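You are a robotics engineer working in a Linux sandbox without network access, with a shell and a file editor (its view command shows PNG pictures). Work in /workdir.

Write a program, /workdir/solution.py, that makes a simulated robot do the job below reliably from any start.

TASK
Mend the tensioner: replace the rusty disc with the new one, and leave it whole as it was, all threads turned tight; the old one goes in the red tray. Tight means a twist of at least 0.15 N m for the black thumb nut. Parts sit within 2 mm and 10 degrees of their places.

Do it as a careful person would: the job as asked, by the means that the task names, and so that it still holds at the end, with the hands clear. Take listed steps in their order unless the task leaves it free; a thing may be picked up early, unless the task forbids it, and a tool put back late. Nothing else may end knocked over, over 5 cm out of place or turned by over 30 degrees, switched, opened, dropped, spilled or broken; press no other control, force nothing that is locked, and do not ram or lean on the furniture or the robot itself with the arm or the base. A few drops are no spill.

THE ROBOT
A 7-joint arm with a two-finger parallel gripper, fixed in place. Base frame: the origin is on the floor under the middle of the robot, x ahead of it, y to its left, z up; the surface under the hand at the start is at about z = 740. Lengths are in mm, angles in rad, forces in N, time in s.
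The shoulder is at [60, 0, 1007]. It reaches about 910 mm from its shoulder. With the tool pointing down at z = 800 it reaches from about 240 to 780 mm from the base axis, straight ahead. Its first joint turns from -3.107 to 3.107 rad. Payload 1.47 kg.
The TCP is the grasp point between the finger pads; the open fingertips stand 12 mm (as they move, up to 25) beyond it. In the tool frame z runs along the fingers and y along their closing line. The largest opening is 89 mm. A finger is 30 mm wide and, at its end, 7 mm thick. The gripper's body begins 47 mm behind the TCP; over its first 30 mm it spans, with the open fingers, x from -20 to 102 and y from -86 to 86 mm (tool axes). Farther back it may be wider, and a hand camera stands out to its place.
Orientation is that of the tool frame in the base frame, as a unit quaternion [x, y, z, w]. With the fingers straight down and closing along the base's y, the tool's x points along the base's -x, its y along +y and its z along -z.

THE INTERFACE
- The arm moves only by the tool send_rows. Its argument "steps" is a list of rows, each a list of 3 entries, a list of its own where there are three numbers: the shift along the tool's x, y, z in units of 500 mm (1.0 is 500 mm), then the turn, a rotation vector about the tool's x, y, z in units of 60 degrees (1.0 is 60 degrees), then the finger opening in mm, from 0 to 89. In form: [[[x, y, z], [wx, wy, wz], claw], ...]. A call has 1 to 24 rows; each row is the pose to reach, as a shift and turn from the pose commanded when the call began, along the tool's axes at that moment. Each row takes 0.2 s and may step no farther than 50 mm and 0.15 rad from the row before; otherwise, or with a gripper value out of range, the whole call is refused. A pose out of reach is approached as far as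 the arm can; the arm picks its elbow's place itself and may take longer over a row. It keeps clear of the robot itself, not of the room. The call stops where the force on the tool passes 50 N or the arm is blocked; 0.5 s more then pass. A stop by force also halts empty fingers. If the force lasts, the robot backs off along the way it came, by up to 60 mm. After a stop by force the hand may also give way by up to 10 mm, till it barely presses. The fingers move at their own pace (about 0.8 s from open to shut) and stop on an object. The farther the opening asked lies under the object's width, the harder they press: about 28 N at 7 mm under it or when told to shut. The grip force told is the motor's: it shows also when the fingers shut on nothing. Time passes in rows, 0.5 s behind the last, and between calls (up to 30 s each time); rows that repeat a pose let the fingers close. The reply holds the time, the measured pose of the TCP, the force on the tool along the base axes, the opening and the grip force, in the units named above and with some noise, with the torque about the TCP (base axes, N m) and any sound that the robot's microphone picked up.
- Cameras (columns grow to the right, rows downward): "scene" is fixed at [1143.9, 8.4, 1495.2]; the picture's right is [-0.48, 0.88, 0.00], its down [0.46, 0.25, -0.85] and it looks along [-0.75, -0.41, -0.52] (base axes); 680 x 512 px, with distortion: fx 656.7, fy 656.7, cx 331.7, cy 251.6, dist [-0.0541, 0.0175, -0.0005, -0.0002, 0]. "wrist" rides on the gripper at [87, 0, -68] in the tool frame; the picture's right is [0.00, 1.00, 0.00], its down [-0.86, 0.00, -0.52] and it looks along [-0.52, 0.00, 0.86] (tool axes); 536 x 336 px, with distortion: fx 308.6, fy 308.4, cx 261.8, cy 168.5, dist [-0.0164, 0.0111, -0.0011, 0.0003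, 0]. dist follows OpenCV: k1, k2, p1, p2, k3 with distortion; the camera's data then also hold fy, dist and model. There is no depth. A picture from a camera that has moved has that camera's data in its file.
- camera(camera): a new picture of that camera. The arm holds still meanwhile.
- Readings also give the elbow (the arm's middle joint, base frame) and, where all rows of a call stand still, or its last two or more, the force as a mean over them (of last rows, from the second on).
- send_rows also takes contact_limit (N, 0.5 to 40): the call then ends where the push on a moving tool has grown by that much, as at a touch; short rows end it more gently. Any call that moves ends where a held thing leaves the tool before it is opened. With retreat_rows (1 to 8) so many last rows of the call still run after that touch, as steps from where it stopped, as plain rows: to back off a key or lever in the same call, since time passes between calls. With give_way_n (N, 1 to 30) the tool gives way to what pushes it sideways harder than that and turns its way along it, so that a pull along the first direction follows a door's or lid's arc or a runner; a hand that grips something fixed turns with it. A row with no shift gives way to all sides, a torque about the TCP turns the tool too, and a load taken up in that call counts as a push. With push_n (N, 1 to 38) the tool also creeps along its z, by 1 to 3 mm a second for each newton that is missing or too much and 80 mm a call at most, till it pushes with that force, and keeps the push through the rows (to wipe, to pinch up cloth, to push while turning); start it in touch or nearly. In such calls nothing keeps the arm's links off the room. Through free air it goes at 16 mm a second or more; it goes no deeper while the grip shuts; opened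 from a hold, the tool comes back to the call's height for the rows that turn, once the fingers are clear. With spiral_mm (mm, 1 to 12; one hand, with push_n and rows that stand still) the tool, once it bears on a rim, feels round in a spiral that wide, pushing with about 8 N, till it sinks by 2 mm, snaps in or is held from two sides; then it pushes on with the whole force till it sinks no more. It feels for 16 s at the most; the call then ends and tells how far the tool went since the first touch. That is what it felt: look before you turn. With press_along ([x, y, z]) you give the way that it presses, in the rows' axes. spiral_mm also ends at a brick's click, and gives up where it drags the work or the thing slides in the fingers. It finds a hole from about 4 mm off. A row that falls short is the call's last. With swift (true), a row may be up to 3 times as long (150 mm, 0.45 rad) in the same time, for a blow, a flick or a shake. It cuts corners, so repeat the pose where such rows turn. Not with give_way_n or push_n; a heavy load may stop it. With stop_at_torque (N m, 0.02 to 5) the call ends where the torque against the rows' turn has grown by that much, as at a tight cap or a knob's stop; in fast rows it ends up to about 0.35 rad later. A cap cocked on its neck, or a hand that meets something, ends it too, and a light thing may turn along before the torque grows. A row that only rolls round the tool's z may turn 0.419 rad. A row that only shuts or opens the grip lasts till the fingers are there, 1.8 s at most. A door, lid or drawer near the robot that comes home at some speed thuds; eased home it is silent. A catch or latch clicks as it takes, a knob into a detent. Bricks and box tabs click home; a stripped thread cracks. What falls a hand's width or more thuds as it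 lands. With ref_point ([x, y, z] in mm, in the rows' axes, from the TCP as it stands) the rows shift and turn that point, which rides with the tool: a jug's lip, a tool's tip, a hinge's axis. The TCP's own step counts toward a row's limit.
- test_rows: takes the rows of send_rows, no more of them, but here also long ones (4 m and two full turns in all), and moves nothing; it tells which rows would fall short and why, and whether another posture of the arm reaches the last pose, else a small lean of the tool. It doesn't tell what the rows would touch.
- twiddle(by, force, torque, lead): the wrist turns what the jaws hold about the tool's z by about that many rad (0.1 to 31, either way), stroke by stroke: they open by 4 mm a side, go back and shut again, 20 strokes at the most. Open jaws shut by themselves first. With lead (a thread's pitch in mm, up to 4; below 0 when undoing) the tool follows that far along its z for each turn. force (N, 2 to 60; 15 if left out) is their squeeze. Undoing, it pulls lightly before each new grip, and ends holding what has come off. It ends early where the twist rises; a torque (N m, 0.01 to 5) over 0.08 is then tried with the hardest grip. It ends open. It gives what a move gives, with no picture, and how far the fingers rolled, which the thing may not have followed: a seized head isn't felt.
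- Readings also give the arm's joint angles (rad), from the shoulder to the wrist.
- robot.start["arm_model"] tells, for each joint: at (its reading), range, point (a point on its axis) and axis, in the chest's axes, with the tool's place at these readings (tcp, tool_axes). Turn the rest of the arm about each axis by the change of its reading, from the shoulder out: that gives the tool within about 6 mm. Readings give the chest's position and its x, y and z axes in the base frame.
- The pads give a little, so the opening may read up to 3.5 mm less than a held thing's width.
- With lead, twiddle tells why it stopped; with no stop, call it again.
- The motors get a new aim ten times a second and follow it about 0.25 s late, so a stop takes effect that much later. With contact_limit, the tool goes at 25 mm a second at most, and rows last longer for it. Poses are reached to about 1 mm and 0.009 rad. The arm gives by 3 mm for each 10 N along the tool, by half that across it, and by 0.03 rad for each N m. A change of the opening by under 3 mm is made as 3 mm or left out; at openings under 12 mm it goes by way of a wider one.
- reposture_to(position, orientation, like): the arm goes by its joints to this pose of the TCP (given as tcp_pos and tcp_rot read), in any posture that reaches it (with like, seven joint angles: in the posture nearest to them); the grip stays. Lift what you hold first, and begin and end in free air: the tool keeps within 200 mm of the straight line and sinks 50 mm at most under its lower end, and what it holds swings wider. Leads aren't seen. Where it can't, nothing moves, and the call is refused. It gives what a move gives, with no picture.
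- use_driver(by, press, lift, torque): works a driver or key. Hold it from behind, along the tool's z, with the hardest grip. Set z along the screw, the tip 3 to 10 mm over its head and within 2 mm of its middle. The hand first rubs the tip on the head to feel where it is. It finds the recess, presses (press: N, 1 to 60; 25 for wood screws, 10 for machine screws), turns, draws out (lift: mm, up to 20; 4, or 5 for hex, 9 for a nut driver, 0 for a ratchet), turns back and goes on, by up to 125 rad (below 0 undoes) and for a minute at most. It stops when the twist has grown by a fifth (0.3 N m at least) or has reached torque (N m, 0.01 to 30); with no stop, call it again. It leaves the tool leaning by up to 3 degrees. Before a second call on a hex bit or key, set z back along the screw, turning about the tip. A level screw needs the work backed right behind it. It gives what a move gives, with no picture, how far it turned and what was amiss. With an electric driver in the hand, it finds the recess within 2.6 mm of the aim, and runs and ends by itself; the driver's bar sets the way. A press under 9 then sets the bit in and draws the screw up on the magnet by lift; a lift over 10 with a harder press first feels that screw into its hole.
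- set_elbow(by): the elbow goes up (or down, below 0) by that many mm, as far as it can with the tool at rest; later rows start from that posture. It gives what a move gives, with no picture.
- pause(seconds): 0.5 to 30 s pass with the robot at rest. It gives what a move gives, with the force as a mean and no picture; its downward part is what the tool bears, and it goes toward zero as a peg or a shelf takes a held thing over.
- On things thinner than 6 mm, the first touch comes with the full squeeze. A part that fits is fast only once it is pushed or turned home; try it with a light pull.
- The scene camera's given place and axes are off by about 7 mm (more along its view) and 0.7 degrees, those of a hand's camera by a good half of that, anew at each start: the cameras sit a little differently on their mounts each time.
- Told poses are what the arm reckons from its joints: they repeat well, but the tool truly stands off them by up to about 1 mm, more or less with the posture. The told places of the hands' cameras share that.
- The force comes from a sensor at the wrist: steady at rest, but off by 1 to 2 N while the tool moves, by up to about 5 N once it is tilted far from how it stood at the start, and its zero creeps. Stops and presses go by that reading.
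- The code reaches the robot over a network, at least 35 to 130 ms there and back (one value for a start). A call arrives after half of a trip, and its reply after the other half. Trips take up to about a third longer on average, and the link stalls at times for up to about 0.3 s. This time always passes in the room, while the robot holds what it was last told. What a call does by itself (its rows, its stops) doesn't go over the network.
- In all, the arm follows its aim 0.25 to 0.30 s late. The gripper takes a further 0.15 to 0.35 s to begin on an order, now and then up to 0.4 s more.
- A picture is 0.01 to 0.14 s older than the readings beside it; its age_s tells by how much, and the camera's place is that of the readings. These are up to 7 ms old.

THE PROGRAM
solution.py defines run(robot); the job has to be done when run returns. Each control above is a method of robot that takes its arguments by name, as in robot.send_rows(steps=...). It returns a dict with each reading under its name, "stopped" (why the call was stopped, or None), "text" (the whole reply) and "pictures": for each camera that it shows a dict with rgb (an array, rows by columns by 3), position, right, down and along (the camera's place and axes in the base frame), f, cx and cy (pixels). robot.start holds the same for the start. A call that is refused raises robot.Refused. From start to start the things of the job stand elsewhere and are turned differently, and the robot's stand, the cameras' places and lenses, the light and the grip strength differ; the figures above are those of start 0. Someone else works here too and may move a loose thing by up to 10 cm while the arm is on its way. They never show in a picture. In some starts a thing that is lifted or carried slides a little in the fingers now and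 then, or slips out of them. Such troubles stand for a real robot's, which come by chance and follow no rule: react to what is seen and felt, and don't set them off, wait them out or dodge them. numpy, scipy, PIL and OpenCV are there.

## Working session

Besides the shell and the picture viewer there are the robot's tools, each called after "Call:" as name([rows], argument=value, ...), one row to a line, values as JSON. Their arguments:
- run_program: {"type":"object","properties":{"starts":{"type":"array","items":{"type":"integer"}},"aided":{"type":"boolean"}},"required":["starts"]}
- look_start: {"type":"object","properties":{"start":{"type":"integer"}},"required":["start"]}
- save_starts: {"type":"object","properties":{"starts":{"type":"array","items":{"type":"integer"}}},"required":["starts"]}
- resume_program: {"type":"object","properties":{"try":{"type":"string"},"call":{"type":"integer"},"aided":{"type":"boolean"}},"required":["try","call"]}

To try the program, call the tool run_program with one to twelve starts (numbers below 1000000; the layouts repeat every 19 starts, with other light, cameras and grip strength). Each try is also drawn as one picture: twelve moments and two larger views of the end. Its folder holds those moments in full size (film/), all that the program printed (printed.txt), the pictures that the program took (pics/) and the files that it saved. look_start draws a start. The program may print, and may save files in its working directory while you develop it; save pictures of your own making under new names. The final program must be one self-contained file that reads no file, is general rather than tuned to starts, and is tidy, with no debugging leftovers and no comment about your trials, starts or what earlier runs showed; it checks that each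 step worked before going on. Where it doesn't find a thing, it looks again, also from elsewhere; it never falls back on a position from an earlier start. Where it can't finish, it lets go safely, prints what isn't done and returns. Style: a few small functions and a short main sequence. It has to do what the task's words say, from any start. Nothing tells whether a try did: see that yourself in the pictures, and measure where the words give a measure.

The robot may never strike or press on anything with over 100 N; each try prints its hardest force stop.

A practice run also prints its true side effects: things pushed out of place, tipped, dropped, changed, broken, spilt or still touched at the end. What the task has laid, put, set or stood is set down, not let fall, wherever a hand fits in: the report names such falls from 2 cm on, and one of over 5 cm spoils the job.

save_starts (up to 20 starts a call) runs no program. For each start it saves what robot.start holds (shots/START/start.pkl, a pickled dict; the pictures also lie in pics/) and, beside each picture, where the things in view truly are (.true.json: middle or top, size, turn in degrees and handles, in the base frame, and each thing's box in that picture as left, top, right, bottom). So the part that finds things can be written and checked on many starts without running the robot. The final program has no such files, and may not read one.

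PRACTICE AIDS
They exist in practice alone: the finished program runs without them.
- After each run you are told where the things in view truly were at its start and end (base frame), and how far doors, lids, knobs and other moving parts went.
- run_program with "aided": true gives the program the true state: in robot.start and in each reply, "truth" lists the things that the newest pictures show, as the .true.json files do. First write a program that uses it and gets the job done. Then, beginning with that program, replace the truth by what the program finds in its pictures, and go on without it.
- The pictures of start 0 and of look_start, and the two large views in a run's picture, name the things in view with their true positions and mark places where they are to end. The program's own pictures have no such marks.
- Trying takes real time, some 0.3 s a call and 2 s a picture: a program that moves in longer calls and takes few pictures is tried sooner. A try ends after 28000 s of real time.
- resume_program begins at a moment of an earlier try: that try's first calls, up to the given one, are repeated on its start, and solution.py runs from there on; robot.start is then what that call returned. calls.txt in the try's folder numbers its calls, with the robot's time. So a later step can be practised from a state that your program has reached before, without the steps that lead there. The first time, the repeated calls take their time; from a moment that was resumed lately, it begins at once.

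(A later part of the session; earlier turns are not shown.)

```bash
cd /workdir/runs; cut -c1-190 012_start0/log.txt | head -150
```

```text
   0.0  > survey 
   0.0    > find_tensioner 
   0.0      > find_block [ 60.   0. 740.] 800
   0.0      < find_block [ 289.7 -517.1  740. ] cpu 0.1
   6.4      #1 repos 0 p [ 222.4 -365.2 1039.3] F [-0.2  0.1 -0.2] T [-0.01, -0.03, 0.0] w 88.8 j [-0.1 -2.3] 
   7.5      #2 pause 0 p [ 222.5 -365.2 1039.2] F [-0.1 -0.1 -0.1] T [0.05, -0.03, 0.0] w 88.8 j [-0.1 -2.3] 
   7.5      #3 camera ('green', [277.0, -511.0, 791.0], 0) ('disc', [422.0, -419.0, 760.0], 0) ('disc', [277.0, -511.0, 804.0], 180) ('brass', [277.0, -511.0, 810.0], 0) ('cone ', [277.0, -5
   7.5      > find_block [ 289.7 -517.1  740. ] 150
   7.5      < find_block [ 279.2 -510.4  740. ] cpu 0.0
   7.5    < find_tensioner . cpu 0.2
   7.5    > search block [ 279.2 -510.4  740. ] 180
   9.1      #4 send_ 5 p [ 279.4 -511.4  944.3] F [-0.1 -0.2  0.6] T [0.01, -0.03, 0.0] w 88.8 j [-0.1 -2.3] 
  10.2      #5 pause 0 p [ 279.1 -510.4  944.3] F [-0.3 -0.1 -0.1] T [0.05, -0.04, 0.0] w 88.8 j [-0.1 -2.3] 
  10.2      #6 camera
  10.2      > find_block [ 279.2 -510.4  740. ]
  10.2      < find_block [ 277.6 -512.4  740. ] cpu 0.0
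  10.2    < search ([ 277.6 -512.4  740. ],.) cpu 0.0
  11.0    #7 send_ 1 p [ 277.7 -512.4  943.9] F [-0.2 -0.2 -0.3] T [0.03, -0.03, 0.0] w 88.8 j [-0.1 -2.3] 
  12.1    #8 pause 0 p [ 277.9 -512.4  944.2] F [-0.1 -0.2 -0.1] T [0.04, -0.01, 0.01] w 88.8 j [-0.1 -2.3] 
  12.1    #9 camera
  14.0    #10 send_ 6 p [ 277.6 -512.1  944.6] F [-0.2 -0.1  0.1] T [0.01, -0.04, 0.0] w 88.8 j [-0.4 -0.1] 
  14.8    #11 send_ 1 p [ 277.6 -512.1  944.7] F [-0.3 -0.1  0. ] T [0.03, -0.04, 0.0] w 88.8 j [-0.4 -0.1] 
  15.8    #12 pause 0 p [ 277.6 -512.1  944.7] F [-0.3 -0.1  0. ] T [0.02, -0.05, 0.0] w 88.8 j [-0.4 -0.1] 
  15.8    #13 camera
  17.7    #14 send_ 6 p [ 277.9 -512.1  944.6] F [-0.1  0.1  0. ] T [-0.02, -0.02, 0.0] w 88.8 j [-0.7  2.1] 
  18.5    #15 send_ 1 p [ 277.8 -511.9  944.5] F [ 0.   0.3 -0. ] T [-0.02, 0.02, 0.0] w 88.8 j [-0.7  2.1] 
  19.5    #16 pause 0 p [ 277.8 -511.9  944.5] F [ 0.   0.3 -0. ] T [-0.05, 0.02, 0.0] w 88.8 j [-0.7  2.1] 
  19.5    #17 camera
  19.5    calibrate [-3.  -0.7  1.6] [ 2. -2. -2.] [ 275.1 -511.6  740. ]
  21.0    #18 send_ 2 p [ 274.6 -511.6  889.8] F [ 0.2 -0.1  0. ] T [0.01, 0.03, 0.0] w 88.8 j [-0.6  2.1] 
  22.1    #19 pause 0 p [ 274.5 -511.6  889.6] F [ 0.1  0.1 -0.1] T [0.0, 0.0, 0.0] w 88.8 j [-0.6  2.1] 
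  22.1    #20 camera
  23.9    #21 send_ 6 p [ 275.4 -511.7  889.6] F [-0.1  0.  -0.3] T [0.0, -0.01, 0.0] w 88.8 j [-0.3 -0.1] 
  24.7    #22 send_ 1 p [ 275.2 -511.8  889.6] F [-0.1  0.  -0. ] T [0.04, -0.01, 0.0] w 88.8 j [-0.3 -0.1] 
  25.8    #23 pause 0 p [ 275.2 -511.9  889.6] F [-0.1  0.  -0. ] T [-0.01, -0.04, 0.0] w 88.8 j [-0.3 -0.1] 
  25.8    #24 camera
  27.8    #25 send_ 6 p [ 275.  -512.1  889.7] F [-0.1  0.2  0.2] T [-0.02, -0.02, 0.0] w 88.8 j [ 0.  -2.3] 
  28.5    #26 send_ 1 p [ 275.4 -511.7  890. ] F [-0.1  0.1  0. ] T [0.01, -0.02, 0.01] w 88.8 j [ 0.  -2.3] 
  29.6    #27 pause 0 p [ 275.4 -511.8  890. ] F [-0.1  0.1  0. ] T [-0.02, -0.01, 0.0] w 88.8 j [ 0.  -2.3] 
  29.6    #28 camera
  29.6    calibrate [-2.8 -0.5  4.1] [-1. -1. -2.] [ 275.3 -511.5  740. ]
  29.6    > touch_nut 
  31.4      #29 send_ 1 p [ 275.4 -511.8  890. ] F [-0.2  0.   0.1] T [0.01, -0.03, 0.0] w 16.5 j [ 0.  -2.3] 
  32.2      #30 send_ 1 p [ 275.1 -511.4  880.5] F [-0.1 -0.1  0. ] T [0.02, -0.02, 0.0] w 16.5 j [ 0.  -2.3] 
  35.0      #31 send_ 19 contact=3 p [ 275.  -511.6  869.5] F [0.  0.  0.3] T [0.0, -0.01, 0.0] w 16.5 j [ 0.  -2.3] stopped in row 11: the force on the tool changed by as much 
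  35.8      #32 send_ 1 p [ 275.  -511.4  875.9] F [-0.2  0.1 -0.4] T [-0.01, -0.03, 0.0] w 16.5 j [ 0.  -2.3] 
  35.8    < touch_nut 844.10 cpu 0.0
  36.8    #33 pause 0 p [ 275.  -511.3  875.6] F [-0.1 -0.  -0.3] T [0.01, 0.02, 0.0] w 16.5 j [ 0.  -2.3] 
  36.8    #34 camera
  36.8    calibrate [-2.9 -0.4  3. ] [-1. -2. -2.] [ 275.3 -511.5  740.1]
  36.8    > parking_spots (.,.,.,.,.,.,.) [ 275.3 -511.5  740.1]
  36.8    < parking_spots ([ 239.3 -385.5  740.1],[ 302.3 -385.5  740.1],[ 191.3 -343.5  740.1],[ 257.3 -325.5  740.1],[ 209.3 -283.5  740.1],[ 134.3 -313.5  740.1],[ 350.3 -343.5  740.1],[ 
  36.8    > sighted red tray (.,.,.,.,.,.,.)
  36.8      > find_tray [ 275.3 -511.5  740.1] 400
  36.8      < find_tray [  93.8 -428.8  744.1] cpu 0.0
  36.8      > find_tray [ 275.3 -511.5  740.1] 400
  36.8      < find_tray [ 110.5 -434.4  744.1] cpu 0.0
  36.8      > find_tray [ 275.3 -511.5  740.1] 400
  36.8      < find_tray [ 126.7 -425.9  744.1] cpu 0.0
  36.8      > find_tray [ 275.3 -511.5  740.1] 400
  36.8      < find_tray None cpu 0.0
  36.8      > find_tray [ 275.3 -511.5  740.1] 400
  36.8      < find_tray None cpu 0.0
  36.8      > find_tray [ 275.3 -511.5  740.1] 400
  36.8      < find_tray [  97.1 -436.5  744.1] cpu 0.0
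  36.8      > find_tray [ 275.3 -511.5  740.1] 400
  36.8      < find_tray None cpu 0.0
  36.8    < sighted [ 110.5 -434.4  744.1] cpu 0.1
  36.8    > sighted new disc (.,.,.,.,.,.,.)
  36.8      > find_part new disc [ 275.3 -511.5  758.1] 290 740.10 ([ 275.3 -511.5  770.1],[ 275.3 -511.5  782.1],[ 275.3 -511.5  794.1],[ 275.3 -511.5  806.1],[ 275.3 -511.5  818.1],[ 275.3
  36.8      < find_part [ 422.8 -416.6  758.1] cpu 2.0
  36.8      > find_part new disc [ 275.3 -511.5  758.1] 290 740.10 ([ 275.3 -511.5  770.1],[ 275.3 -511.5  782.1],[ 275.3 -511.5  794.1],[ 275.3 -511.5  806.1],[ 275.3 -511.5  818.1],[ 275.3
  36.8      < find_part [ 256.3 -719.8  770.1] cpu 1.5
  36.8      > find_part new disc [ 275.3 -511.5  758.1] 290 740.10 ([ 275.3 -511.5  770.1],[ 275.3 -511.5  782.1],[ 275.3 -511.5  794.1],[ 275.3 -511.5  806.1],[ 275.3 -511.5  818.1],[ 275.3
  36.8      < find_part [ 420.4 -417.3  758.1] cpu 1.5
  36.8      > find_part new disc [ 275.3 -511.5  758.1] 290 740.10 ([ 275.3 -511.5  770.1],[ 275.3 -511.5  782.1],[ 275.3 -511.5  794.1],[ 275.3 -511.5  806.1],[ 275.3 -511.5  818.1],[ 275.3
  36.8      < find_part [ 420.6 -417.   758.1] cpu 1.5
  36.8      > find_part new disc [ 275.3 -511.5  758.1] 290 740.10 ([ 275.3 -511.5  770.1],[ 275.3 -511.5  782.1],[ 275.3 -511.5  794.1],[ 275.3 -511.5  806.1],[ 275.3 -511.5  818.1],[ 275.3
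  36.8      < find_part None cpu 1.2
  36.8      > find_part new disc [ 275.3 -511.5  758.1] 290 740.10 ([ 275.3 -511.5  770.1],[ 275.3 -511.5  782.1],[ 275.3 -511.5  794.1],[ 275.3 -511.5  806.1],[ 275.3 -511.5  818.1],[ 275.3
  36.8      < find_part [ 420.6 -417.4  758.1] cpu 1.2
  36.8      > find_part new disc [ 275.3 -511.5  758.1] 290 740.10 ([ 275.3 -511.5  770.1],[ 275.3 -511.5  782.1],[ 275.3 -511.5  794.1],[ 275.3 -511.5  806.1],[ 275.3 -511.5  818.1],[ 275.3
  36.8      < find_part [ 254.3 -730.7  770.1] cpu 1.2
  36.8    < sighted [ 420.6 -417.4  758.1] cpu 10.0
  36.8  > unscrew_nut 
  36.8    > go_over_stud 2.30 opening=37
  48.1      #35 send_ 1 p [ 275.  -511.5  889.2] F [-0.5 -0.1 -0.1] T [0.03, -0.07, 0.0] w 16.5 j [ 0.  -2.3] 
  51.3      #36 send_ 12 p [ 275.4 -511.3  889.7] F [ 0.2 -0.2  0.1] T [0.04, 0.02, -0.01] w 16.5 j [-0.7  2.1] 
  52.5      #37 send_ 1 p [ 275.3 -511.5  889.8] F [-0.1 -0.1 -0.2] T [0.05, -0.03, 0.0] w 36.5 j [-0.7  2.1] 
  53.5      #38 pause 0 p [ 275.3 -511.5  889.8] F [-0.1 -0.2 -0.2] T [0.01, 0.01, -0.01] w 36.5 j [-0.7  2.1] 
  53.5      #39 camera
  53.5      > find_stud [ 275.3 -511.5  740.1]
  53.5      < find_stud [ 275.3 -511.5  740.1] cpu 0.0
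  53.5    < go_over_stud . cpu 0.1
  53.5    > regrip_nut 90 2.30
  54.4      #40 send_ 1 p [ 275.3 -511.5  889.8] F [-0.1 -0.2 -0.2] T [0.05, 0.01, -0.01] w 36.5 j [-0.7  2.1] 
  55.6      #41 send_ 3 p [ 275.3 -511.6  857.2] F [-0.5 -0.1  0.1] T [0.01, -0.08, 0.01] w 36.5 j [-0.7  2.1] 
  56.4      #42 send_ 1 p [ 275.3 -511.3  856.7] F [-0.3  0.  -0. ] T [-0.01, -0.04, 0.0] w 36.5 j [-0.7  2.1] 
  57.8      #43 send_ 1 p [ 275.3 -511.3  856.8] F [-0.3 -0.   0.1] T [-0.02, -0.03, 0.0] w 25.9 j [-0.7  2.1] 
  60.8    #44 send_ 12 p [ 276.4 -510.8  857.3] F [0.9 0.8 0.6] T [0.03, -0.02, 0.03] w 25.9 j [ 0.1 -2.3] 
  60.8    > regrip_nut 90.73 2.30
  62.0      #45 send_ 1 p [ 275.7 -511.3  857.1] F [0.4 0.2 0.1] T [0.03, -0.03, 0.0] w 36.7 j [ 0.1 -2.3] 
  62.8      #46 send_ 1 p [ 275.7 -511.3  857.2] F [-0.1 -0.2  0.1] T [0.03, -0.02, 0.0] w 36.7 j [ 0.1 -2.3] 
  65.8      #47 send_ 12 p [ 275.2 -511.2  857.2] F [0.1 0.  0. ] T [0.01, 0.0, 0.0] w 36.7 j [-0.7  2.1] 
  67.2      #48 send_ 1 p [ 275.5 -511.2  857.3] F [ 0.  -0.1  0.1] T [0.03, -0.03, -0.02] w 25.7 j [-0.7  2.1] 
  71.0    #49 send_ 12 p [ 276.2 -511.   857.8] F [1.3 2.9 1.5] T [-0.01, -0.11, -0.01] w 25.7 j [ 0.1 -2.3] 
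  71.0    > regrip_nut 91.46 2.30
  73.2      #50 send_ 1 p [ 275.7 -511.5  858. ] F [0.4 0.5 0. ] T [0.01, -0.08, 0.0] w 36.7 j [ 0.1 -2.3] 
  74.0      #51 send_ 1 p [ 275.7 -511.4  858. ] F [-0.3 -0.1 -0.1] T [0.02, -0.05, 0.0] w 36.7 j [ 0.1 -2.3] 
  77.0      #52 send_ 12 p [ 275.  -511.6  858.7] F [-0.4  0.1 -0.1] T [0.0, -0.05, -0.01] w 36.7 j [-0.6  2.1] 
  78.4      #53 send_ 1 p [ 275.6 -511.6  858.5] F [-0.2 -0.4  0.1] T [-0.04, -0.02, 0.01] w 25.9 j [-0.6  2.1] 
  81.5    #54 send_ 12 p [ 276.5 -511.3  858.9] F [1.  0.8 0.4] T [0.03, -0.1, -0.02] w 25.9 j [ 0.1 -2.3] 
  81.5    > regrip_nut 92.20 2.30
  82.7      #55 send_ 1 p [ 275.2 -511.6  858.9] F [ 0.3  0.2 -0. ] T [0.03, -0.01, 0.0] w 36.7 j [ 0.1 -2.3] 
  83.5      #56 send_ 1 p [ 275.3 -511.6  858.9] F [-0.2 -0.1 -0.1] T [0.02, -0.04, 0.0] w 36.7 j [ 0.1 -2.3] 
  86.5      #57 send_ 12 p [ 274.9 -511.3  858.6] F [-0.1 -0.3  0.7] T [0.04, -0.02, 0.0] w 36.7 j [-0.7  2.1] 
  87.9      #58 send_ 1 p [ 275.  -511.3  858.9] F [-0.2 -0.1  0.1] T [0.01, -0.04, -0.01] w 25.9 j [-0.7  2.1] 
  90.9    #59 send_ 12 p [ 276.3 -510.7  859.7] F [2.4 1.2 0.6] T [0.03, 0.07, 0.02] w 25.9 j [ 0.1 -2.3] 
  90.9    > regrip_nut 92.93 2.30
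  92.1      #60 send_ 1 p [ 275.4 -511.5  859.7] F [0.6 0.4 0.1] T [0.0, -0.06, 0.01] w 36.7 j [ 0.1 -2.3] 
  92.9      #61 send_ 1 p [ 275.2 -511.5  859.7] F [-0.2 -0.   0. ] T [-0.01, -0.04, 0.0] w 36.7 j [ 0.1 -2.3] 
  95.9      #62 send_ 12 p [ 275.  -511.5  860. ] F [-0.3  0.2  0.3] T [-0.01, -0.06, 0.0] w 36.7 j [-0.7  2.1] 
  97.3      #63 send_ 1 p [ 275.  -511.5  860. ] F [-0.1  0.2  0.2] T [0.07, -0.05, -0.02] w 25.7 j [-0.7  2.1] 
 100.3    #64 send_ 12 p [ 276.5 -510.7  860.6] F [ 2.8  0.7 -0.1] T [0.07, 0.07, 0.0] w 25.7 j [ 0.1 -2.3] 
 100.3    > regrip_nut 93.66 2.30
 101.5      #65 send_ 1 p [ 275.  -511.2  860.4] F [1.  0.3 0.1] T [0.01, -0.01, 0.0] w 36.7 j [ 0.1 -2.3] 
 102.3      #66 send_ 1 p [ 275.  -511.2  860.4] F [-0.1  0.   0.1] T [0.01, 0.01, 0.0] w 36.7 j [ 0.1 -2.3] 
 105.3      #67 send_ 12 p [ 274.7 -511.2  860.6] F [-0.4 -0.2  0. ] T [0.03, -0.06, 0.0] w 36.7 j [-0.6  2.1] 
 106.7      #68 send_ 1 p [ 274.8 -511.3  860.6] F [-0.3 -0.3  0.1] T [-0.06, -0.03, 0.01] w 25.9 j [-0.6  2.1] 
 109.7    #69 send_ 12 p [ 276.5 -510.5  861.3] F [2.8 0.6 0. ] T [0.08, 0.02, -0.03] w 25.9 j [ 0.1 -2.3] 
 109.7    > regrip_nut 94.39 2.30
 110.9      #70 send_ 1 p [ 275.3 -511.1  860.9] F [0.8 0.1 0.1] T [0.06, 0.0, 0.0] w 36.7 j [ 0.1 -2.3] 
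 111.7      #71 send_ 1 p [ 275.3 -511.2  860.9] F [-0.  -0.2  0.1] T [0.04, -0.01, 0.0] w 36.7 j [ 0.1 -2.3] 
 114.7      #72 send_ 12 p [ 275.1 -510.9  860.3] F [0.1 0.3 0.1] T [-0.05, 0.0, 0.0] w 36.7 j [-0.6  2.1] 
 115.9      #73 send_ 1 p [ 275.4 -511.1  860.7] F [-0.3 -0.1  0.1] T [-0.01, -0.08, -0.01] w 25.9 j [-0.6  2.1] 
 118.9    #74 send_ 12 p [ 276.3 -510.9  861.3] F [ 1.6  0.3 -0.1] T [0.02, -0.02, -0.03] w 25.9 j [ 0.1 -2.3] 
 120.3    #75 send_ 9 contact=4 p [ 276.3 -510.9  861.3] F [2.  1.1 0. ] T [0.07, -0.02, 0.0] w 25.9 j [ 0.1 -2.3] stopped in row 4: the force on the tool changed by as much a
 120.3    > regrip_nut 95.12 2.30
 121.5      #76 send_ 1 p [ 275.4 -511.7  861.4] F [ 1.   0.3 -0.1] T [0.03, -0.02, 0.0] w 36.7 j [ 0.1 -2.3] 
 122.3      #77 send_ 1 p [ 275.5 -511.6  861.3] F [0.2 0.  0. ] T [0.0, 0.03, 0.0] w 36.7 j [ 0.1 -2.3] 
 125.2      #78 send_ 12 p [ 275.3 -511.5  861.7] F [0.1 0.2 0. ] T [-0.03, 0.0, 0.0] w 36.7 j [-0.7  2.1] 
 126.7      #79 send_ 1 p [ 275.5 -511.4  861.6] F [-0.2  0.1  0.1] T [-0.01, -0.04, -0.02] w 25.7 j [-0.7  2.1] 
 129.8    #80 send_ 12 p [ 276.3 -511.1  862.3] F [1.2 0.8 0.1] T [0.03, -0.04, 0.02] w 25.7 j [ 0.  -2.3] 
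 131.0    #81 send_ 9 contact=4 p [ 276.3 -511.2  862.3] F [ 2.3  0.9 -0.1] T [0.05, -0.01, 0.01] w 25.7 j [ 0.  -2.3] stopped in row 3: the force on the tool changed by as much a
 131.0    > regrip_nut 95.86 2.30
 132.2      #82 send_ 1 p [ 275.4 -511.5  862.2] F [ 0.8  0.4 -0.1] T [-0.02, 0.01, 0.0] w 36.7 j [ 0.  -2.3] 
 133.0      #83 send_ 1 p [ 275.5 -511.5  862.2] F [0.1 0.1 0.1] T [0.0, 0.0, 0.0] w 36.7 j [ 0.  -2.3] 
 136.1      #84 send_ 12 p [ 275.1 -511.5  863.1] F [-0.4 -0.2 -0.1] T [0.06, -0.07, 0.01] w 36.7 j [-0.7  2. ] 
 137.3      #85 send_ 1 p [ 275.9 -511.4  862.7] F [0.2 0.2 0.1] T [0.01, -0.03, 0.0] w 25.9 j [-0.7  2. ] 
 140.3    #86 send_ 12 p [ 275.9 -511.4  862.7] F [1.1 0.4 0. ] T [-0.02, 0.02, 0.01] w 25.9 j [-0.  -2.3] 
```

```bash
cd /workdir/runs; sed -n '151,520p' 012_start0/log.txt | grep -v "pause 0\|> find_stud\|< go_over\|> find_part\|> clear\|< search" | sed -E 's/T \[[^]]*\] //; s/ j \[[^]]*\]//; s/stopped in row ([0-9]+): the force.*/STOP\1/; s/ +/ /g; s/cpu 0.[0-9]//' | cut -c1-130
```

```text
 142.7 #87 send_ 9 contact=4 p [ 274.9 -511.7 872.8] F [ 0.1 -0.1 -0.2] w 25.9 
 142.7 hold thumb nut [ 275.3 -511.5 845.7] offset [ 0.4 0.2 27.1]
 142.7 > bring thumb nut
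 142.7 > park thumb nut
 142.7 > set_down thumb nut [ 239.3 -385.5 740.1]
 143.7 #88 send_ 2 p [ 274.6 -511.3 891.8] F [ 0.1 0.3 -0.4] w 25.9 
 145.5 #89 send_ 6 p [ 238.9 -385.4 892.2] F [-0.1 0.3 -0.1] w 25.9 
 147.1 #90 send_ 5 p [ 238.3 -385.3 791.3] F [ 0. -0.2 -0.2] w 25.9 
 148.5 #91 send_ 4 contact=3 p [ 238.4 -385.5 775. ] F [-0.1 -0.1 0.1] w 25.9 
 150.4 #92 send_ 8 contact=3 p [ 239. -385.9 766.5] F [ 0.1 -0.1 0.6] w 25.9 STOP7
 151.6 #93 send_ 1 p [ 239. -385.9 766.5] F [ 0. -0.1 0.1] w 36.7 
 154.0 #94 send_ 9 p [ 238.7 -385.2 888.9] F [-0.1 0.4 -0.2] w 36.7 
 154.0 < set_down True 
 154.0 > bring cone spring
 154.0 > take_off cone spring
 154.0 > go_over_stud opening=30
 155.3 #95 send_ 3 p [ 275.1 -511.4 889.8] F [0.1 0.1 0.2] w 29.7 
 156.4 #97 camera ('black', [239.0, -386.0, 747.0], 0)
 156.4 < find_stud [ 275.2 -511.5 740.1] 
 157.7 #98 send_ 3 p [ 275.2 -511.7 858.3] F [-0.1 0.3 0.2] w 29.7 
 160.2 #99 send_ 10 contact=3 p [ 275.4 -511.8 840.1] F [0.1 0.2 0.4] w 29.7 
 160.2 > grip cone spring [ 275.2 -511.5 814.1]
 161.7 #100 send_ 1 p [ 275.4 -511.7 840. ] F [0.1 0.1 0.4] w 19.2 
 161.7 hold cone spring [ 275.2 -511.5 814.1] offset [ 0.1 -0.2 25.9]
 163.8 #101 send_ 8 contact=12 p [ 275.3 -511.6 872. ] F [-0.3 0. 0. ] w 19.2 
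 163.8 > park cone spring
 163.8 > set_down cone spring [ 302.3 -385.5 740.1]
 164.8 #102 send_ 2 p [ 275.2 -510.9 890.6] F [0. 0. 0.1] w 19.2 
 166.6 #103 send_ 6 p [ 302. -385.2 891. ] F [0.1 0.1 0.2] w 19.2 
 168.2 #104 send_ 5 p [ 302.3 -385.7 790.2] F [-0.1 0.1 0.1] w 19.2 
 169.6 #105 send_ 4 contact=3 p [ 302.3 -385.8 774. ] F [-0.2 0. 0. ] w 19.2 
 171.5 #106 send_ 8 contact=3 p [ 302.5 -386.3 765.4] F [0. 0.2 0.7] w 19.2 STOP7
 172.7 #107 send_ 1 p [ 302.5 -386.2 765.3] F [0. 0.2 0.3] w 30.5 
 175.1 #108 send_ 9 p [ 302.5 -384.9 889.4] F [-0.3 0.2 -0.3] w 30.5 
 175.1 < set_down True 
 175.1 > bring brass washer
 175.1 > take_off brass washer
 175.1 > go_over_stud opening=33
 177.1 #109 send_ 3 p [ 275.7 -511.1 889.4] F [ 0.1 -0.3 0.1] w 33.2 
 178.2 #111 camera ('cone ', [303.0, -385.0, 748.0], 0)
 178.2 < find_stud [ 275.3 -511.4 740.1] 
 180.2 #112 send_ 3 p [ 275. -511.2 850.2] F [-0.2 0.1 0.1] w 33.2 
 182.8 #113 send_ 10 contact=3 p [ 275.3 -511.5 832. ] F [0.1 0.1 0.3] w 33.2 
 182.8 > grip brass washer [ 275.3 -511.4 806.1]
 184.2 #114 send_ 1 p [ 275.6 -511.5 832.1] F [ 0.2 -0.1 0.2] w 21.9 
 184.2 hold brass washer [ 275.3 -511.4 806.1] offset [-0. -0.2 26. ]
 187.0 #115 send_ 11 contact=12 p [ 275.4 -511.7 872.3] F [-0.3 0.1 0.1] w 21.9 
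 187.0 > park brass washer
 187.0 > set_down brass washer [ 191.3 -343.5 740.1]
 188.0 #116 send_ 2 p [ 275.3 -511.2 891.5] F [-0.2 -0.1 -0.4] w 21.9 
 190.2 #117 send_ 8 p [ 191.3 -343.1 891.4] F [-0.3 0.1 -0.4] w 21.9 
 191.8 #118 send_ 5 p [ 191.5 -343.5 790.7] F [-0.2 0.1 -0.4] w 21.9 
 193.2 #119 send_ 4 contact=3 p [ 191.4 -343.5 774.1] F [ 0. -0.1 -0.3] w 21.9 
 195.0 #120 send_ 8 contact=3 p [ 191.4 -343.8 767.8] F [-0.1 0. 0.7] w 21.9 STOP6
 196.2 #121 send_ 1 p [ 191.4 -343.8 767.8] F [-0.3 0.3 0.1] w 33.2 
 198.6 #122 send_ 9 p [ 191.3 -343.1 889.5] F [-0.2 0.2 -0.2] w 33.2 
 198.6 < set_down True 
 198.6 > bring upper disc
 198.6 > take_off upper disc
 198.6 > go_over_stud opening=39
 200.3 #123 send_ 5 p [ 275. -511.6 889.2] F [-0.4 0. -0.1] w 39.2 
 201.4 #125 camera ('brass', [192.0, -343.0, 744.0], 0)
 201.4 < find_stud [ 275.3 -511.4 740.1] 
 202.7 #126 send_ 3 p [ 275.6 -511.1 846.3] F [-0.4 0.1 -0.2] w 39.2 
 205.2 #127 send_ 10 contact=3 p [ 275.7 -510.9 826.8] F [-0.1 0. 0. ] w 39.2 
 205.2 > grip upper disc [ 275.3 -511.4 802.1]
 206.7 #128 send_ 1 p [ 275.9 -511. 826.8] F [ 0.1 0.1 -0. ] w 27.5 
 206.7 hold upper disc [ 275.3 -511.4 802.1] offset [-0.5 -0.3 24.7]
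 209.4 #129 send_ 11 contact=12 p [ 275.5 -511.3 871.1] F [-0.3 0.2 -0.2] w 27.5 
 209.4 > park upper disc
 209.4 > set_down upper disc [ 257.3 -325.5 740.1]
 210.4 #130 send_ 2 p [ 275.3 -510.9 889.5] F [-0.3 -0.2 -0.6] w 27.5 
 212.7 #131 send_ 8 p [ 257.2 -324.5 889.9] F [-0.1 0.1 -0.2] w 27.5 
 214.2 #132 send_ 5 p [ 257.1 -324.8 788.6] F [-0.4 0. -0.1] w 27.5 
 215.7 #133 send_ 4 contact=3 p [ 257.4 -325.1 772.5] F [-0.2 -0.2 -0.3] w 27.5 
 217.4 #134 send_ 8 contact=3 p [ 257.6 -325.1 765.3] F [ 0.1 -0.1 0.2] w 27.5 STOP6
 218.7 #135 send_ 1 p [ 257.6 -325.1 765.3] F [-0.1 -0.1 0. ] w 38.9 
 221.1 #136 send_ 9 p [ 257.2 -324.7 889.4] F [-0.3 0.1 -0.2] w 38.9 
 221.1 < set_down True 
 221.1 > bring rusty disc
 221.1 > take_off rusty disc
 221.1 > go_over_stud opening=39
 222.9 #137 send_ 5 p [ 275.4 -511.4 889.2] F [-0.5 -0.1 -0.1] w 38.9 
 223.9 #139 camera ('disc', [258.0, -325.0, 742.0], 180) ('rusty', [276.0, -511.0, 800.0], 0)
 223.9 < find_stud [ 275.1 -511.3 740.1] 
 225.4 #140 send_ 4 p [ 275.2 -511.4 842.6] F [-0.5 -0.5 -0.5] w 38.9 
 228.4 #141 send_ 12 contact=3 p [ 275.2 -511.3 819.4] F [-0.4 -0.2 0.1] w 38.9 
 228.4 > grip rusty disc [ 275.1 -511.3 798.1]
 229.8 #142 send_ 1 p [ 275.4 -511.4 819.4] F [-0.1 -0.2 -0.1] w 27.5 
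 229.8 hold rusty disc [ 275.1 -511.3 798.1] offset [-0. -0.4 21.3]
 232.8 #143 send_ 12 contact=12 p [ 275.2 -511.1 867.2] F [-0.4 -0.3 -0.1] w 27.5 
 232.8 > discard rusty disc
 232.8 > search red tray [ 110.5 -434.4 740.1]
 233.8 #144 send_ 2 p [ 275.1 -511.1 886.4] F [-0.3 0. -0.3] w 27.5 
 236.0 #145 send_ 8 p [ 110.4 -434.8 910.7] F [-0.7 -0.2 -0.3] w 27.5 
 237.0 #147 camera ('rusty', [112.0, -435.0, 892.0], 0)
 237.0 > find_tray [ 110.5 -434.4 740.1] 200
 237.0 < find_tray [ 91.9 -430.1 744.1] 
 237.0 > set_down rusty disc [ 91.9 -430.1 744.1]
 238.1 #148 send_ 2 p [ 91.8 -430.2 886.6] F [-0.3 -0.2 -0.2] w 27.5 
 239.7 #149 send_ 4 p [ 92.1 -430.2 789. ] F [-0.5 -0.3 -0.2] w 27.5 
 241.1 #150 send_ 4 contact=3 p [ 92.2 -430.4 773.5] F [-0.3 0.1 -0.1] w 27.5 
 242.4 #151 send_ 8 contact=3 p [ 92.1 -430. 769.2] F [-0.2 0.3 0.6] w 27.5 STOP4
 243.6 #152 send_ 1 p [ 92.1 -430. 769.2] F [-0.1 0. 0. ] w 38.3 
 246.1 #153 send_ 9 p [ 92.3 -430.5 889.4] F [-0.2 -0.1 -0.3] w 38.3 
 246.1 < set_down True 
 247.1 #155 camera ('rusty', [93.0, -430.0, 746.0], 0)
 247.1 < find_part [ 91.8 -429.5 744.1] 
 247.1 > bring new disc
 247.1 > pick_up new disc 0
 247.1 > search new disc [ 420.6 -417.4 758.1]
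 249.6 #156 send_ 8 p [ 421.3 -417.3 913.9] F [-0.3 -0.1 0.1] w 88.8 
 250.6 #158 camera
 250.6 < find_part [ 421.1 -418.9 758.1] cpu 1.1
 250.6 < clear_rolls (-1.15,2.30,-1.72,-1.44,1.72,2.01,-0.86,-0.57) 
 254.2 #159 send_ 9 p [ 420.6 -418.6 889.4] F [-0.6 -0.3 0. ] w 39.2 
 255.4 #160 send_ 3 p [ 420.8 -419.1 827.4] F [-0.5 -0.3 -0.3] w 39.2 
 256.5 #162 camera
 256.5 < find_part [ 421. -419.7 758.1] 
 257.4 #163 send_ 1 p [ 421.2 -419.2 822.8] F [-0.3 -0.1 -0.2] w 39.2 
 259.8 #164 send_ 9 contact=3 p [ 421.4 -419.6 788.1] F [-0.3 -0.2 -0.2] w 39.2 
 261.6 #165 send_ 6 contact=3 p [ 421.4 -419.5 779.8] F [-0.2 -0.2 -0.1] w 38.9 
 262.4 #166 send_ 1 p [ 421.4 -419.5 780. ] F [-0.3 -0.2 -0.2] w 39.2 
 262.4 > grip new disc [ 421. -419.7 758.1]
 263.8 #167 send_ 1 p [ 421.4 -419.6 780. ] F [-0.3 -0.1 -0.2] w 27.5 
 263.8 hold new disc [ 421. -419.7 758.1] offset [-0.3 0. 21.9]
 267.0 #168 send_ 13 contact=12 p [ 421.1 -419.6 830.1] F [-0.5 -0.1 -0.4] w 27.5 
 267.0 > put_on new disc
 267.0 > go_over_stud -2.30 0.00
 268.4 #169 send_ 4 p [ 420.9 -419.6 886.3] F [-0.2 0. -0.4] w 27.5 
 271.4 #170 send_ 12 p [ 275.3 -510.9 886.7] F [-0.4 0.1 -0.3] w 27.5 
 272.4 #172 camera ('disc', [276.0, -510.0, 867.0], 1)
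 272.4 < find_stud [ 275.1 -511.6 740.1] 
 272.4 > see_load 
 272.4 hold new disc [ 274.2 -511.3 864.9] offset [-1. -0.6 21.9]
 272.4 > slide_on new disc [0. 0. 0.]
 273.5 #173 send_ 2 p [ 276.7 -510.6 866.8] F [-0.3 -0.1 -0.5] w 27.5 
 278.7 #174 send_ 23 contact=5 p [ 275.8 -511.4 821.8] F [-0.2 -0.3 -0.5] w 27.5 
 280.1 #175 send_ 3 contact=5 p [ 275.9 -511.5 819.8] F [-0.3 -0.5 0.3] w 27.5 STOP3
 280.1 < slide_on True 
 281.4 #176 send_ 1 p [ 275.9 -511.5 819.8] F [-0.5 0.2 -0.3] w 38.3 
 281.4 > is_fitted new disc
 281.4 > go_over_stud opening=39
 283.1 #177 send_ 5 p [ 275.7 -511.4 889.6] F [-0.3 0.2 -0.6] w 38.3 
 283.8 #178 send_ 1 p [ 274.7 -512. 889.6] F [-0.2 -0.2 -0.4] w 38.3 
 284.9 #180 camera ('disc', [277.0, -510.0, 800.0], 0)
 284.9 < find_stud [ 275.4 -511.2 740.1] 
 284.9 < is_fitted True 
 284.9 > bring upper disc
 284.9 > pick_up upper disc 0
 284.9 > search upper disc [ 257.3 -325.5 740.1]
 286.6 #181 send_ 5 p [ 257.2 -324.6 914.3] F [-0.5 0.3 0. ] w 88.8 
 287.6 #183 camera
 287.6 < find_part [ 256.5 -325.3 740.1] 
 287.6 < clear_rolls (-2.30,-2.01,-1.72,-1.44,-1.15,2.30,2.01,-0.86) 
 289.6 #184 send_ 1 p [ 255.9 -324.9 889.7] F [-0.3 0. -0.2] w 38.3 
 291.0 #185 send_ 4 p [ 256.3 -325.2 808.6] F [-0.3 -0.5 -0.2] w 38.3 
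 292.1 #187 camera
 292.1 < find_part [ 256.6 -325.9 740.1] 
 293.1 #188 send_ 1 p [ 256.6 -325.6 804.5] F [-0.4 0.2 -0.1] w 38.3 
 295.6 #189 send_ 9 contact=3 p [ 256.9 -326.2 770.2] F [-0.4 -0.1 -0.4] w 38.3 
 297.4 #190 send_ 6 contact=3 p [ 256.6 -326. 764.5] F [ 0. -0.4 0.1] w 38.3 STOP6
 298.2 #191 send_ 1 p [ 256.6 -325.9 765.4] F [-0.3 -0.2 -0.3] w 38.3 
 298.2 > grip upper disc [ 256.6 -325.9 740.1]
 299.4 #192 send_ 1 p [ 256.7 -325.9 765.4] F [-0.3 -0.2 -0.3] w 16.5 
 299.4 ! grip Missed 
 299.4 ! pick_up Missed 
 299.4 > recover upper disc
 300.8 #193 send_ 1 p [ 256.7 -325.9 765.4] F [-0.3 -0.2 -0.2] w 38.3 
 303.2 #194 send_ 9 p [ 255.9 -325.5 889.7] F [-0.5 0. -0.3] w 38.3 
 303.2 > pick_up upper disc 1
 303.2 > search upper disc [ 256.6 -325.9 740.1]
 304.5 #195 send_ 1 p [ 256.1 -325.5 914.8] F [-0.5 0.3 0. ] w 88.8 
 305.6 #197 camera ('disc', [310.0, -306.0, 742.0], 180)
 305.6 < find_part [ 309.3 -305.9 740.1] 
 305.6 < clear_rolls (-2.30,-2.01,-1.72,-1.44,2.30,-0.86,-1.15,1.72) 
 307.7 #198 send_ 2 p [ 309.9 -305.5 889.4] F [-0.4 0.3 -0.3] w 39.2 
 309.1 #199 send_ 4 p [ 309.2 -305.4 809.3] F [-0.4 0.2 0.1] w 39.2 
 310.1 #201 camera
 310.1 < find_part [ 308.8 -307.3 740.1] 
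 311.2 #202 send_ 1 p [ 309.1 -307. 804.4] F [-0.3 -0.3 -0.1] w 39.2 
 313.6 #203 send_ 9 contact=3 p [ 309. -306.9 770.1] F [-0.4 -0.2 -0.4] w 39.2 
 315.4 #204 send_ 6 contact=3 p [ 309.1 -306.9 764.3] F [-0.4 0.3 0. ] w 39.2 STOP6
 316.2 #205 send_ 1 p [ 309.1 -306.9 765.6] F [-0.2 0. -0.4] w 39.2 
 316.2 > grip upper disc [ 308.8 -307.3 740.1]
 317.4 #206 send_ 1 p [ 309.1 -306.9 765.6] F [-0.1 0.1 -0.4] w 27.5 
 317.4 hold upper disc [ 308.8 -307.3 740.1] offset [-0.4 -0.1 25.5]
 320.6 #207 send_ 13 contact=12 p [ 309. -306.7 815.8] F [-0.2 0. -0.4] w 27.5 
 320.6 > put_on upper disc
 320.6 > go_over_stud -2.30 0.00
 322.2 #208 send_ 5 p [ 308.4 -306.9 891. ] F [-0.2 -0.1 -0.6] w 27.5 
 324.6 #209 send_ 9 p [ 275.2 -511.5 890.7] F [-0.1 0.2 -0.3] w 27.5 
 325.6 #211 camera ('disc', [276.0, -510.0, 867.0], 180)
 325.6 < find_stud [ 275.3 -511.6 740.1] 
 325.6 > see_load 
 325.6 hold upper disc [ 274.5 -511.8 865.1] offset [-1.1 -0.7 25.5]
 325.6 > slide_on upper disc [0. 0. 0.]
 326.7 #212 send_ 2 p [ 276.5 -511.1 870.2] F [ 0. 0.2 -0.6] w 27.5 
 332.1 #213 send_ 23 contact=5 p [ 276.6 -511. 827.6] F [-0.4 -0.1 0. ] w 27.5 STOP23
 332.1 < slide_on True 
 333.4 #214 send_ 1 p [ 276.7 -511. 827.6] F [-0.1 0.1 -0.3] w 38.9 
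 333.4 > is_fitted upper disc
 333.4 > go_over_stud opening=39
 335.0 #215 send_ 5 p [ 276.1 -510.8 890.4] F [-0.3 0. -0.7] w 38.9 
 335.8 #216 send_ 1 p [ 275.2 -511.6 889.3] F [-0.5 -0.1 -0.4] w 38.9 
 336.9 #218 camera
 336.9 < find_stud [ 275.3 -511.5 740.1] 
 336.9 < is_fitted True 
 336.9 > bring brass washer
 336.9 > pick_up brass washer 0
 336.9 > search brass washer [ 191.3 -343.5 740.1]
 338.7 #219 send_ 5 p [ 191. -343.2 914.4] F [-0.5 0. -0.2] w 88.8 
 339.7 #221 camera
 339.7 < find_part [ 190.7 -342.9 740.1] 
 339.7 < clear_rolls (-2.30,-2.01,-1.72,-1.44,-1.15,2.30,2.01,-0.86) 
 341.6 #222 send_ 1 p [ 191. -343.4 889.6] F [-0.7 -0.2 -0.2] w 32.7 
 343.0 #223 send_ 4 p [ 190.6 -342.5 810.2] F [-0.5 0.1 -0.6] w 32.7 
 344.1 #225 camera
 344.1 < find_part [ 190.8 -343. 740.1] 
 345.0 #226 send_ 1 p [ 191.1 -343.2 804.7] F [-0.6 0.2 -0.5] w 32.7 
 347.4 #227 send_ 9 contact=3 p [ 190.5 -343. 770.8] F [-0.5 0. -0.4] w 32.7 
 349.1 #228 send_ 6 contact=3 p [ 190.4 -342.6 764.9] F [-0.3 0.1 0.1] w 32.7 STOP6
 349.9 #229 send_ 1 p [ 190.4 -342.7 764.9] F [-0.5 -0.1 -0.2] w 32.7 
 349.9 > grip brass washer [ 190.8 -343. 740.1]
 351.1 #230 send_ 1 p [ 190.7 -342.8 765.9] F [-0.4 0.1 -0.3] w 21.9 
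 351.1 hold brass washer [ 190.8 -343. 740.1] offset [-0.2 0.2 25.8]
 354.3 #231 send_ 13 contact=12 p [ 190.5 -342.8 815.6] F [-0.6 0.2 -0.7] w 21.9 
 354.3 > put_on brass washer
 354.3 > go_over_stud -2.30 0.00
 355.9 #232 send_ 5 p [ 190.8 -343. 890.5] F [-0.4 0.3 -0.8] w 21.9 
 358.1 #233 send_ 8 p [ 275.1 -511. 890.4] F [-0.4 0.3 -0.3] w 21.9 
 359.2 #235 camera ('brass', [276.0, -510.0, 869.0], 1)
 359.2 < find_stud [ 275.3 -511.5 740.1] 
 359.2 > see_load 
 359.2 hold brass washer [ 274.5 -511.2 864.7] offset [-0.8 -0.5 25.8]
 359.2 > slide_on brass washer [0. 0. 0.]
 360.2 #236 send_ 2 p [ 275.6 -510.8 871.1] F [-0.5 -0.4 -0.2] w 21.9 
 365.4 #237 send_ 22 contact=5 p [ 276.6 -511.2 832.4] F [-0.8 0.3 0.1] w 21.9 STOP22
 365.4 < slide_on True 
 366.8 #238 send_ 1 p [ 276.2 -510.7 832.5] F [-0.5 0. -0.7] w 33.2 
 366.8 > is_fitted brass washer
 366.8 > go_over_stud opening=33
 368.2 #239 send_ 4 p [ 276. -510.6 889.1] F [-0.6 0.1 -0.7] w 33.2 
 369.0 #240 send_ 1 p [ 275. -511.4 889.2] F [-0.7 -0.1 -0.4] w 33.2 
 370.0 #242 camera ('disc', [277.0, -511.0, 800.0], 0)
 370.0 < find_stud [ 275.1 -511.5 740.1] 
 370.0 < is_fitted True 
 370.0 > bring cone spring
 370.0 > pick_up cone spring 0
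 370.0 > search cone spring [ 302.3 -385.5 740.1]
 371.9 #243 send_ 3 p [ 302.2 -385.3 913.9] F [-0.6 0.1 -0.4] w 88.8 
 372.9 #245 camera
 372.9 < find_part [ 302.6 -383.7 740.1] 
 372.9 < clear_rolls (-2.30,-2.01,-1.72,-1.44,-1.15,2.30,2.01,-0.86) 
 374.9 #246 send_ 1 p [ 302.2 -383.3 889.2] F [-0.7 0. -0.1] w 30.0 
 376.3 #247 send_ 4 p [ 302.6 -383.8 809.7] F [-0.8 0.2 -0.1] w 30.0 
 377.4 #249 camera
 377.4 < find_part [ 303.1 -385.7 740.1] 
 378.3 #250 send_ 1 p [ 303.3 -385.5 804.3] F [-0.6 0. -0.4] w 30.0 
 380.7 #251 send_ 9 contact=3 p [ 302.8 -385.5 770.2] F [-0.7 0.1 -0.4] w 30.0 
 382.4 #252 send_ 6 contact=3 p [ 302.9 -386. 765. ] F [-0.6 0.3 -0.3] w 30.0 STOP6
 383.2 #253 send_ 1 p [ 302.9 -386. 765. ] F [-0.3 0. -0.4] w 30.0 
 383.2 > grip cone spring [ 303.1 -385.7 740.1]
 384.6 #254 send_ 1 p [ 302.9 -386.1 766. ] F [-0.4 0.2 -0.5] w 19.2 
 384.6 hold cone spring [ 303.1 -385.7 740.1] offset [ 0.5 0.1 25.9]
 387.8 #255 send_ 13 contact=12 p [ 302.8 -386.2 815.9] F [-0.7 -0.1 -0.7] w 19.2 
 387.8 > put_on cone spring
 387.8 > go_over_stud -2.30 0.00
 389.4 #256 send_ 5 p [ 303. -384.8 891.3] F [-0.7 0.1 -0.7] w 19.2 
 391.2 #257 send_ 6 p [ 274.5 -512.3 890.7] F [-0.5 -0.1 -0.5] w 19.2 
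 392.3 #259 camera ('cone ', [276.0, -511.0, 873.0], 0)
 392.3 < find_stud [ 275.3 -511.4 740.1] 
 392.3 > see_load 
 392.3 hold cone spring [ 273.9 -511.9 864.7] offset [-0.3 -0.7 25.9]
 392.3 > slide_on cone spring [0. 0. 0.]
 393.3 #260 send_ 2 p [ 275.7 -511.9 871.3] F [-0.8 0.2 -0.5] w 19.2 
 397.7 #261 send_ 18 contact=5 p [ 276.3 -511.7 840.5] F [-0.6 0.1 0.3] w 19.2 STOP18
 397.7 < slide_on True 
 399.0 #262 send_ 1 p [ 276.3 -511.7 840.4] F [-0.5 0.1 -0.3] w 30.5 
 399.0 > is_fitted cone spring
 399.0 > go_over_stud opening=30
 400.4 #263 send_ 4 p [ 275.5 -511.5 890.1] F [-0.8 0. -0.6] w 30.5 
 401.2 #264 send_ 1 p [ 275.6 -511.5 889.8] F [-0.5 0.2 -0.5] w 30.5 
 402.3 #266 camera
 402.3 < find_stud [ 275.3 -511.4 740.1] 
 402.3 < is_fitted False 
 402.3 ! put_on Missed 
 402.3 > recover cone spring
 403.2 #267 send_ 1 p [ 275.5 -511.5 889.8] F [-0.6 0.1 -0.5] w 30.5 
 403.2 > is_fitted cone spring
 403.2 > go_over_stud opening=30
 404.0 #268 send_ 1 p [ 275.5 -511.5 889.8] F [-0.6 0.1 -0.5] w 30.5 
 405.0 #270 camera
 405.0 < find_stud [ 275.3 -511.4 740.1] 
 405.0 < is_fitted False 
 405.0 > pick_up cone spring 1
 405.0 > search cone spring [ 303.1 -385.7 740.1]
```

```bash
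cd /workdir/runs; cat > ../dev/v.sh <<'EOF'
#!/bin/bash
# compact view of a log: v.sh run from to
sed -n "${2:-1},${3:-\$}p" /workdir/runs/$1/log.txt | grep -v "pause 0\|> find_stud\|< go_over\|> go_over\|> find_part\|> clear\|< search\|> find_tray\|> see_load\|> find_block" | sed -E 's/T \[[^,]*,[^,]*, ([^]]*)\] /T\1 /; s/ j \[[^]]*\]//; s/stopped in row ([0-9]+): the force.*/STOP\1/; s/ +/ /g; s/cpu 0.[0-9]//; s/send_ //; s/contact=/c/' | cut -c1-${W:-140}
EOF
chmod +x ../dev/v.sh; ../dev/v.sh 012_start16 | tail -32; for s in 6 7 16; do echo == $s; ../dev/v.sh 012_start$s | grep -A6 "> slide_on" | grep -v "is_fit\|^--"; done
```

```text
 393.1 < find_stud [ 193.9 -468.9 739.8] 
 393.1 < is_fitted False 
 393.1 ! put_on Missed 
 393.1 > recover cone spring
 394.1 #254 1 p [ 193.8 -468.1 889.1] F [ 0.1 0.3 -0.1] T0.01 w 30.4 
 394.1 > is_fitted cone spring
 394.9 #255 1 p [ 193.8 -468.1 889.1] F [ 0. 0.3 -0.1] T0.01 w 30.4 
 396.0 #257 camera
 396.0 < find_stud [ 193.9 -468.9 739.8] 
 396.0 < is_fitted False 
 396.0 > pick_up cone spring 1
 396.0 > search cone spring [ 231.6 -342.4 739.8]
 397.9 #258 3 p [ 231.5 -342.3 913.4] F [-0.1 0.2 0. ] T0.01 w 88.4 
 399.0 #260 camera
 399.0 < find_part [ 364.7 -600.4 739.8] 
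 399.0 < clear_rolls (-1.72,-1.44,1.72,-1.15,2.30,-0.86,2.01,1.44) 
 401.9 #261 7 p [ 364.9 -600. 888.3] F [ 0. 0.1 -0.1] T0.01 w 30.0 
 403.4 #262 4 p [ 365.2 -599.6 808.9] F [-0.1 1.6 1.5] T0.0 w 29.7 
 404.5 #264 camera
 404.5 < find_part None 
 404.5 ! pick_up Missed 
 404.5 > recover cone spring
 405.5 #265 1 p [ 365. -599.8 808.9] F [0.4 1.3 0.3] T0.02 w 29.7 
 407.3 #266 6 p [ 364.2 -600. 888.2] F [-0.2 0.3 -0.4] T0.0 w 30.0 
 407.3 > pick_up cone spring 2
 407.3 > search cone spring [ 364.7 -600.4 739.8]
 407.3 ! search Refused row 1 steps farther than a row can; nothing moved
 407.3 ! pick_up Refused row 1 steps farther than a row can; nothing moved
 407.3 ! bring Refused row 1 steps farther than a row can; nothing moved
 407.3 > withdraw 
 409.0 #268 1 p [ 364.5 -600.1 888.7] F [-0.1 0.3 -0.2] T0.0 w 88.8 
 412.1 #269 8 p [ 167.3 -339.5 963.7] F [0.2 0.3 0.1] T0.01 w 88.8 
== 6
 283.8 > slide_on new disc [0. 0. 0.]
 285.0 #176 2 p [553.9 282.5 867.7] F [-0.3 -0.1 -0.1] T0.0 w 27.5 
 290.2 #177 23 c5 p [555.2 281.7 823.2] F [ 2.8 -1.6 1.5] T0.01 w 27.5 
 291.7 #178 3 c5 p [555.4 281.8 820.4] F [ 1.4 -0.9 0.3] T0.01 w 27.5 STOP3
 291.7 < slide_on True 
 293.1 #179 1 p [554.7 282.3 820.1] F [ 0.1 0.2 -0.1] T0.01 w 38.7 
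 319.8 > slide_on upper disc [0. 0. 0.]
 320.9 #201 2 p [554.6 282.6 869.9] F [ 0.1 0. -0.3] T0.01 w 27.5 
 326.1 #202 23 c5 p [555.3 282.1 827.2] F [-0.3 -0.7 3. ] T0.01 w 27.5 
 327.0 #203 1 c5 p [555.3 282.1 827.2] F [-1. -1.4 6.1] T0.0 w 27.5 
 327.0 < slide_on True 
 328.6 #204 1 p [554.5 282. 823.2] F [ 0.1 -0.2 -0.2] T0.01 w 38.7 
 354.8 > slide_on brass washer [0. 0. 0.]
 355.9 #226 2 p [554.8 281.7 869.9] F [ 0.3 0.1 -0.3] T0.0 w 22.0 
 361.1 #227 22 c5 p [554.3 281.9 831.5] F [0. 0. 0.3] T0.01 w 22.0 STOP22
 361.1 < slide_on True 
 362.4 #228 1 p [554.3 281.9 831.5] F [ 0.1 0.1 -0.3] T0.0 w 33.2 
 363.9 #229 4 p [553.8 282. 889.8] F [ 0.1 0. -0.3] T0.0 w 33.2 
 412.8 > slide_on cone spring [0. 0. 0.]
 413.9 #271 2 p [553.9 282.6 870.1] F [ 0.2 0.1 -0.3] T-0.01 w 19.1 
 418.3 #272 18 c5 p [554.4 282.7 839.7] F [ 0. -0.2 0.6] T0.0 w 19.1 STOP18
 418.3 < slide_on True 
 419.6 #273 1 p [554.3 282.7 839.6] F [ 0.2 0.1 -0.2] T0.0 w 29.9 
 421.1 #274 4 p [553.7 282.5 889.6] F [-0.1 -0.1 -0.5] T0.0 w 29.9 
== 7
 278.2 > slide_on new disc [0. 0. 0.]
 279.4 #175 2 p [621.1 147.2 866.6] F [-0.1 -0.2 -0.2] T-0.01 w 28.1 
 284.6 #176 23 c5 p [621.1 146.8 821.6] F [ 0.1 -0.1 -0.4] T0.0 w 28.1 
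 285.9 #177 3 c5 p [621.8 147.1 820.4] F [ 0. -0.2 0.2] T0.0 w 28.1 STOP3
 285.9 < slide_on True 
 287.2 #178 1 p [621.7 147.1 820.4] F [ 0.1 0. -0.1] T0.0 w 38.9 
 313.8 > slide_on upper disc [0. 0. 0.]
 315.0 #200 2 p [621.4 147. 869.4] F [ 0.1 -0.1 -0.6] T0.0 w 28.1 
 320.2 #201 23 c5 p [621.9 146.8 826.9] F [-1.1 -0.5 3.3] T-0.02 w 28.1 
 321.0 #202 1 c5 p [622. 146.9 826.9] F [-1.2 -1.1 6.3] T-0.01 w 28.1 
 321.0 < slide_on True 
 322.6 #203 1 p [621. 147.2 822.9] F [ 0.3 -0.2 -0.5] T0.0 w 38.3 
 350.2 > slide_on brass washer [0. 0. 0.]
 352.1 #225 2 p [621.3 147.5 871. ] F [-0.2 0. -0.4] T-0.01 w 22.4 
 357.3 #226 22 c5 p [620.7 147.6 831.8] F [ 0. -0.3 0.3] T-0.01 w 22.4 STOP22
 357.3 < slide_on True 
 358.7 #227 1 p [620.7 147.6 831.7] F [ 0. -0.2 -0.4] T-0.01 w 32.7 
 360.1 #228 4 p [620.5 147.1 888.9] F [-0.1 -0.3 -0.5] T-0.02 w 32.7 
 384.5 > slide_on cone spring [0. 0. 0.]
 385.6 #249 2 p [620.8 146.8 870.3] F [ 0. -0.1 -0.3] T0.0 w 19.2 
 390.1 #250 18 c5 p [621. 147. 840.] F [ 0. -0.3 0.2] T-0.02 w 19.2 STOP18
 390.1 < slide_on True 
 391.3 #251 1 p [621. 147. 840.] F [ 0.1 -0.2 -0.5] T-0.02 w 30.0 
 392.7 #252 4 p [620.7 146.8 888.6] F [ 0.1 -0.1 -0.4] T-0.02 w 30.0 
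== 16
 277.4 > slide_on new disc [0. 0. 0.]
 278.6 #173 2 p [ 195. -467.7 867.8] F [0.2 0.3 0.2] T0.0 w 27.7 
 283.8 #174 23 c5 p [ 194.4 -468.1 822.3] F [ 0.1 0. -0.1] T-0.01 w 27.7 
 285.2 #175 3 c5 p [ 194.6 -468.3 820.7] F [0.1 0.5 0.5] T0.0 w 27.7 STOP3
 285.2 < slide_on True 
 286.6 #176 1 p [ 194.6 -468.3 820.7] F [0. 0.2 0. ] T0.0 w 38.9 
 313.2 > slide_on upper disc [0. 0. 0.]
 314.4 #198 2 p [ 194.2 -468.7 870.5] F [ 0.2 -0.1 0.1] T0.0 w 27.7 
 319.7 #199 23 c5 p [ 194.4 -469.2 827.4] F [-0.6 1.1 3.6] T0.01 w 27.7 
 320.8 #200 1 c5 p [ 194.4 -469.3 827.5] F [0. 0.4 0.9] T0.0 w 27.7 STOP1
 320.8 < slide_on True 
 322.0 #201 1 p [ 194.4 -469.3 827.4] F [0.2 0.2 0.1] T0.0 w 38.9 
 348.8 > slide_on brass washer [0. 0. 0.]
 350.1 #223 2 p [ 194.2 -467.8 870.3] F [ 0.4 0. -0.1] T0.0 w 22.4 
 355.2 #224 22 c5 p [ 194.1 -468.4 832. ] F [-0.1 0.4 0.6] T0.01 w 22.4 STOP22
 355.2 < slide_on True 
 356.6 #225 1 p [ 194.1 -468.3 832. ] F [-0.3 0.3 0.1] T0.0 w 33.3 
 358.0 #226 4 p [ 194.4 -467.8 889.4] F [-0.2 0.2 0.1] T0.0 w 33.3 
 382.9 > slide_on cone spring [0. 0. 0.]
 384.1 #247 2 p [ 194.7 -467.5 870.6] F [ 0.1 0.4 -0.1] T0.01 w 19.1 
 388.4 #248 18 c5 p [ 194.4 -467.6 840.5] F [-0.1 0.5 0.5] T0.01 w 19.1 STOP18
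 388.4 < slide_on True 
 389.8 #249 1 p [ 194.4 -467.6 840.4] F [-0.2 0.3 0.1] T0.01 w 30.4 
 391.2 #250 4 p [ 194.6 -467.4 889.4] F [0.1 0.2 0.1] T0.0 w 30.4 
```

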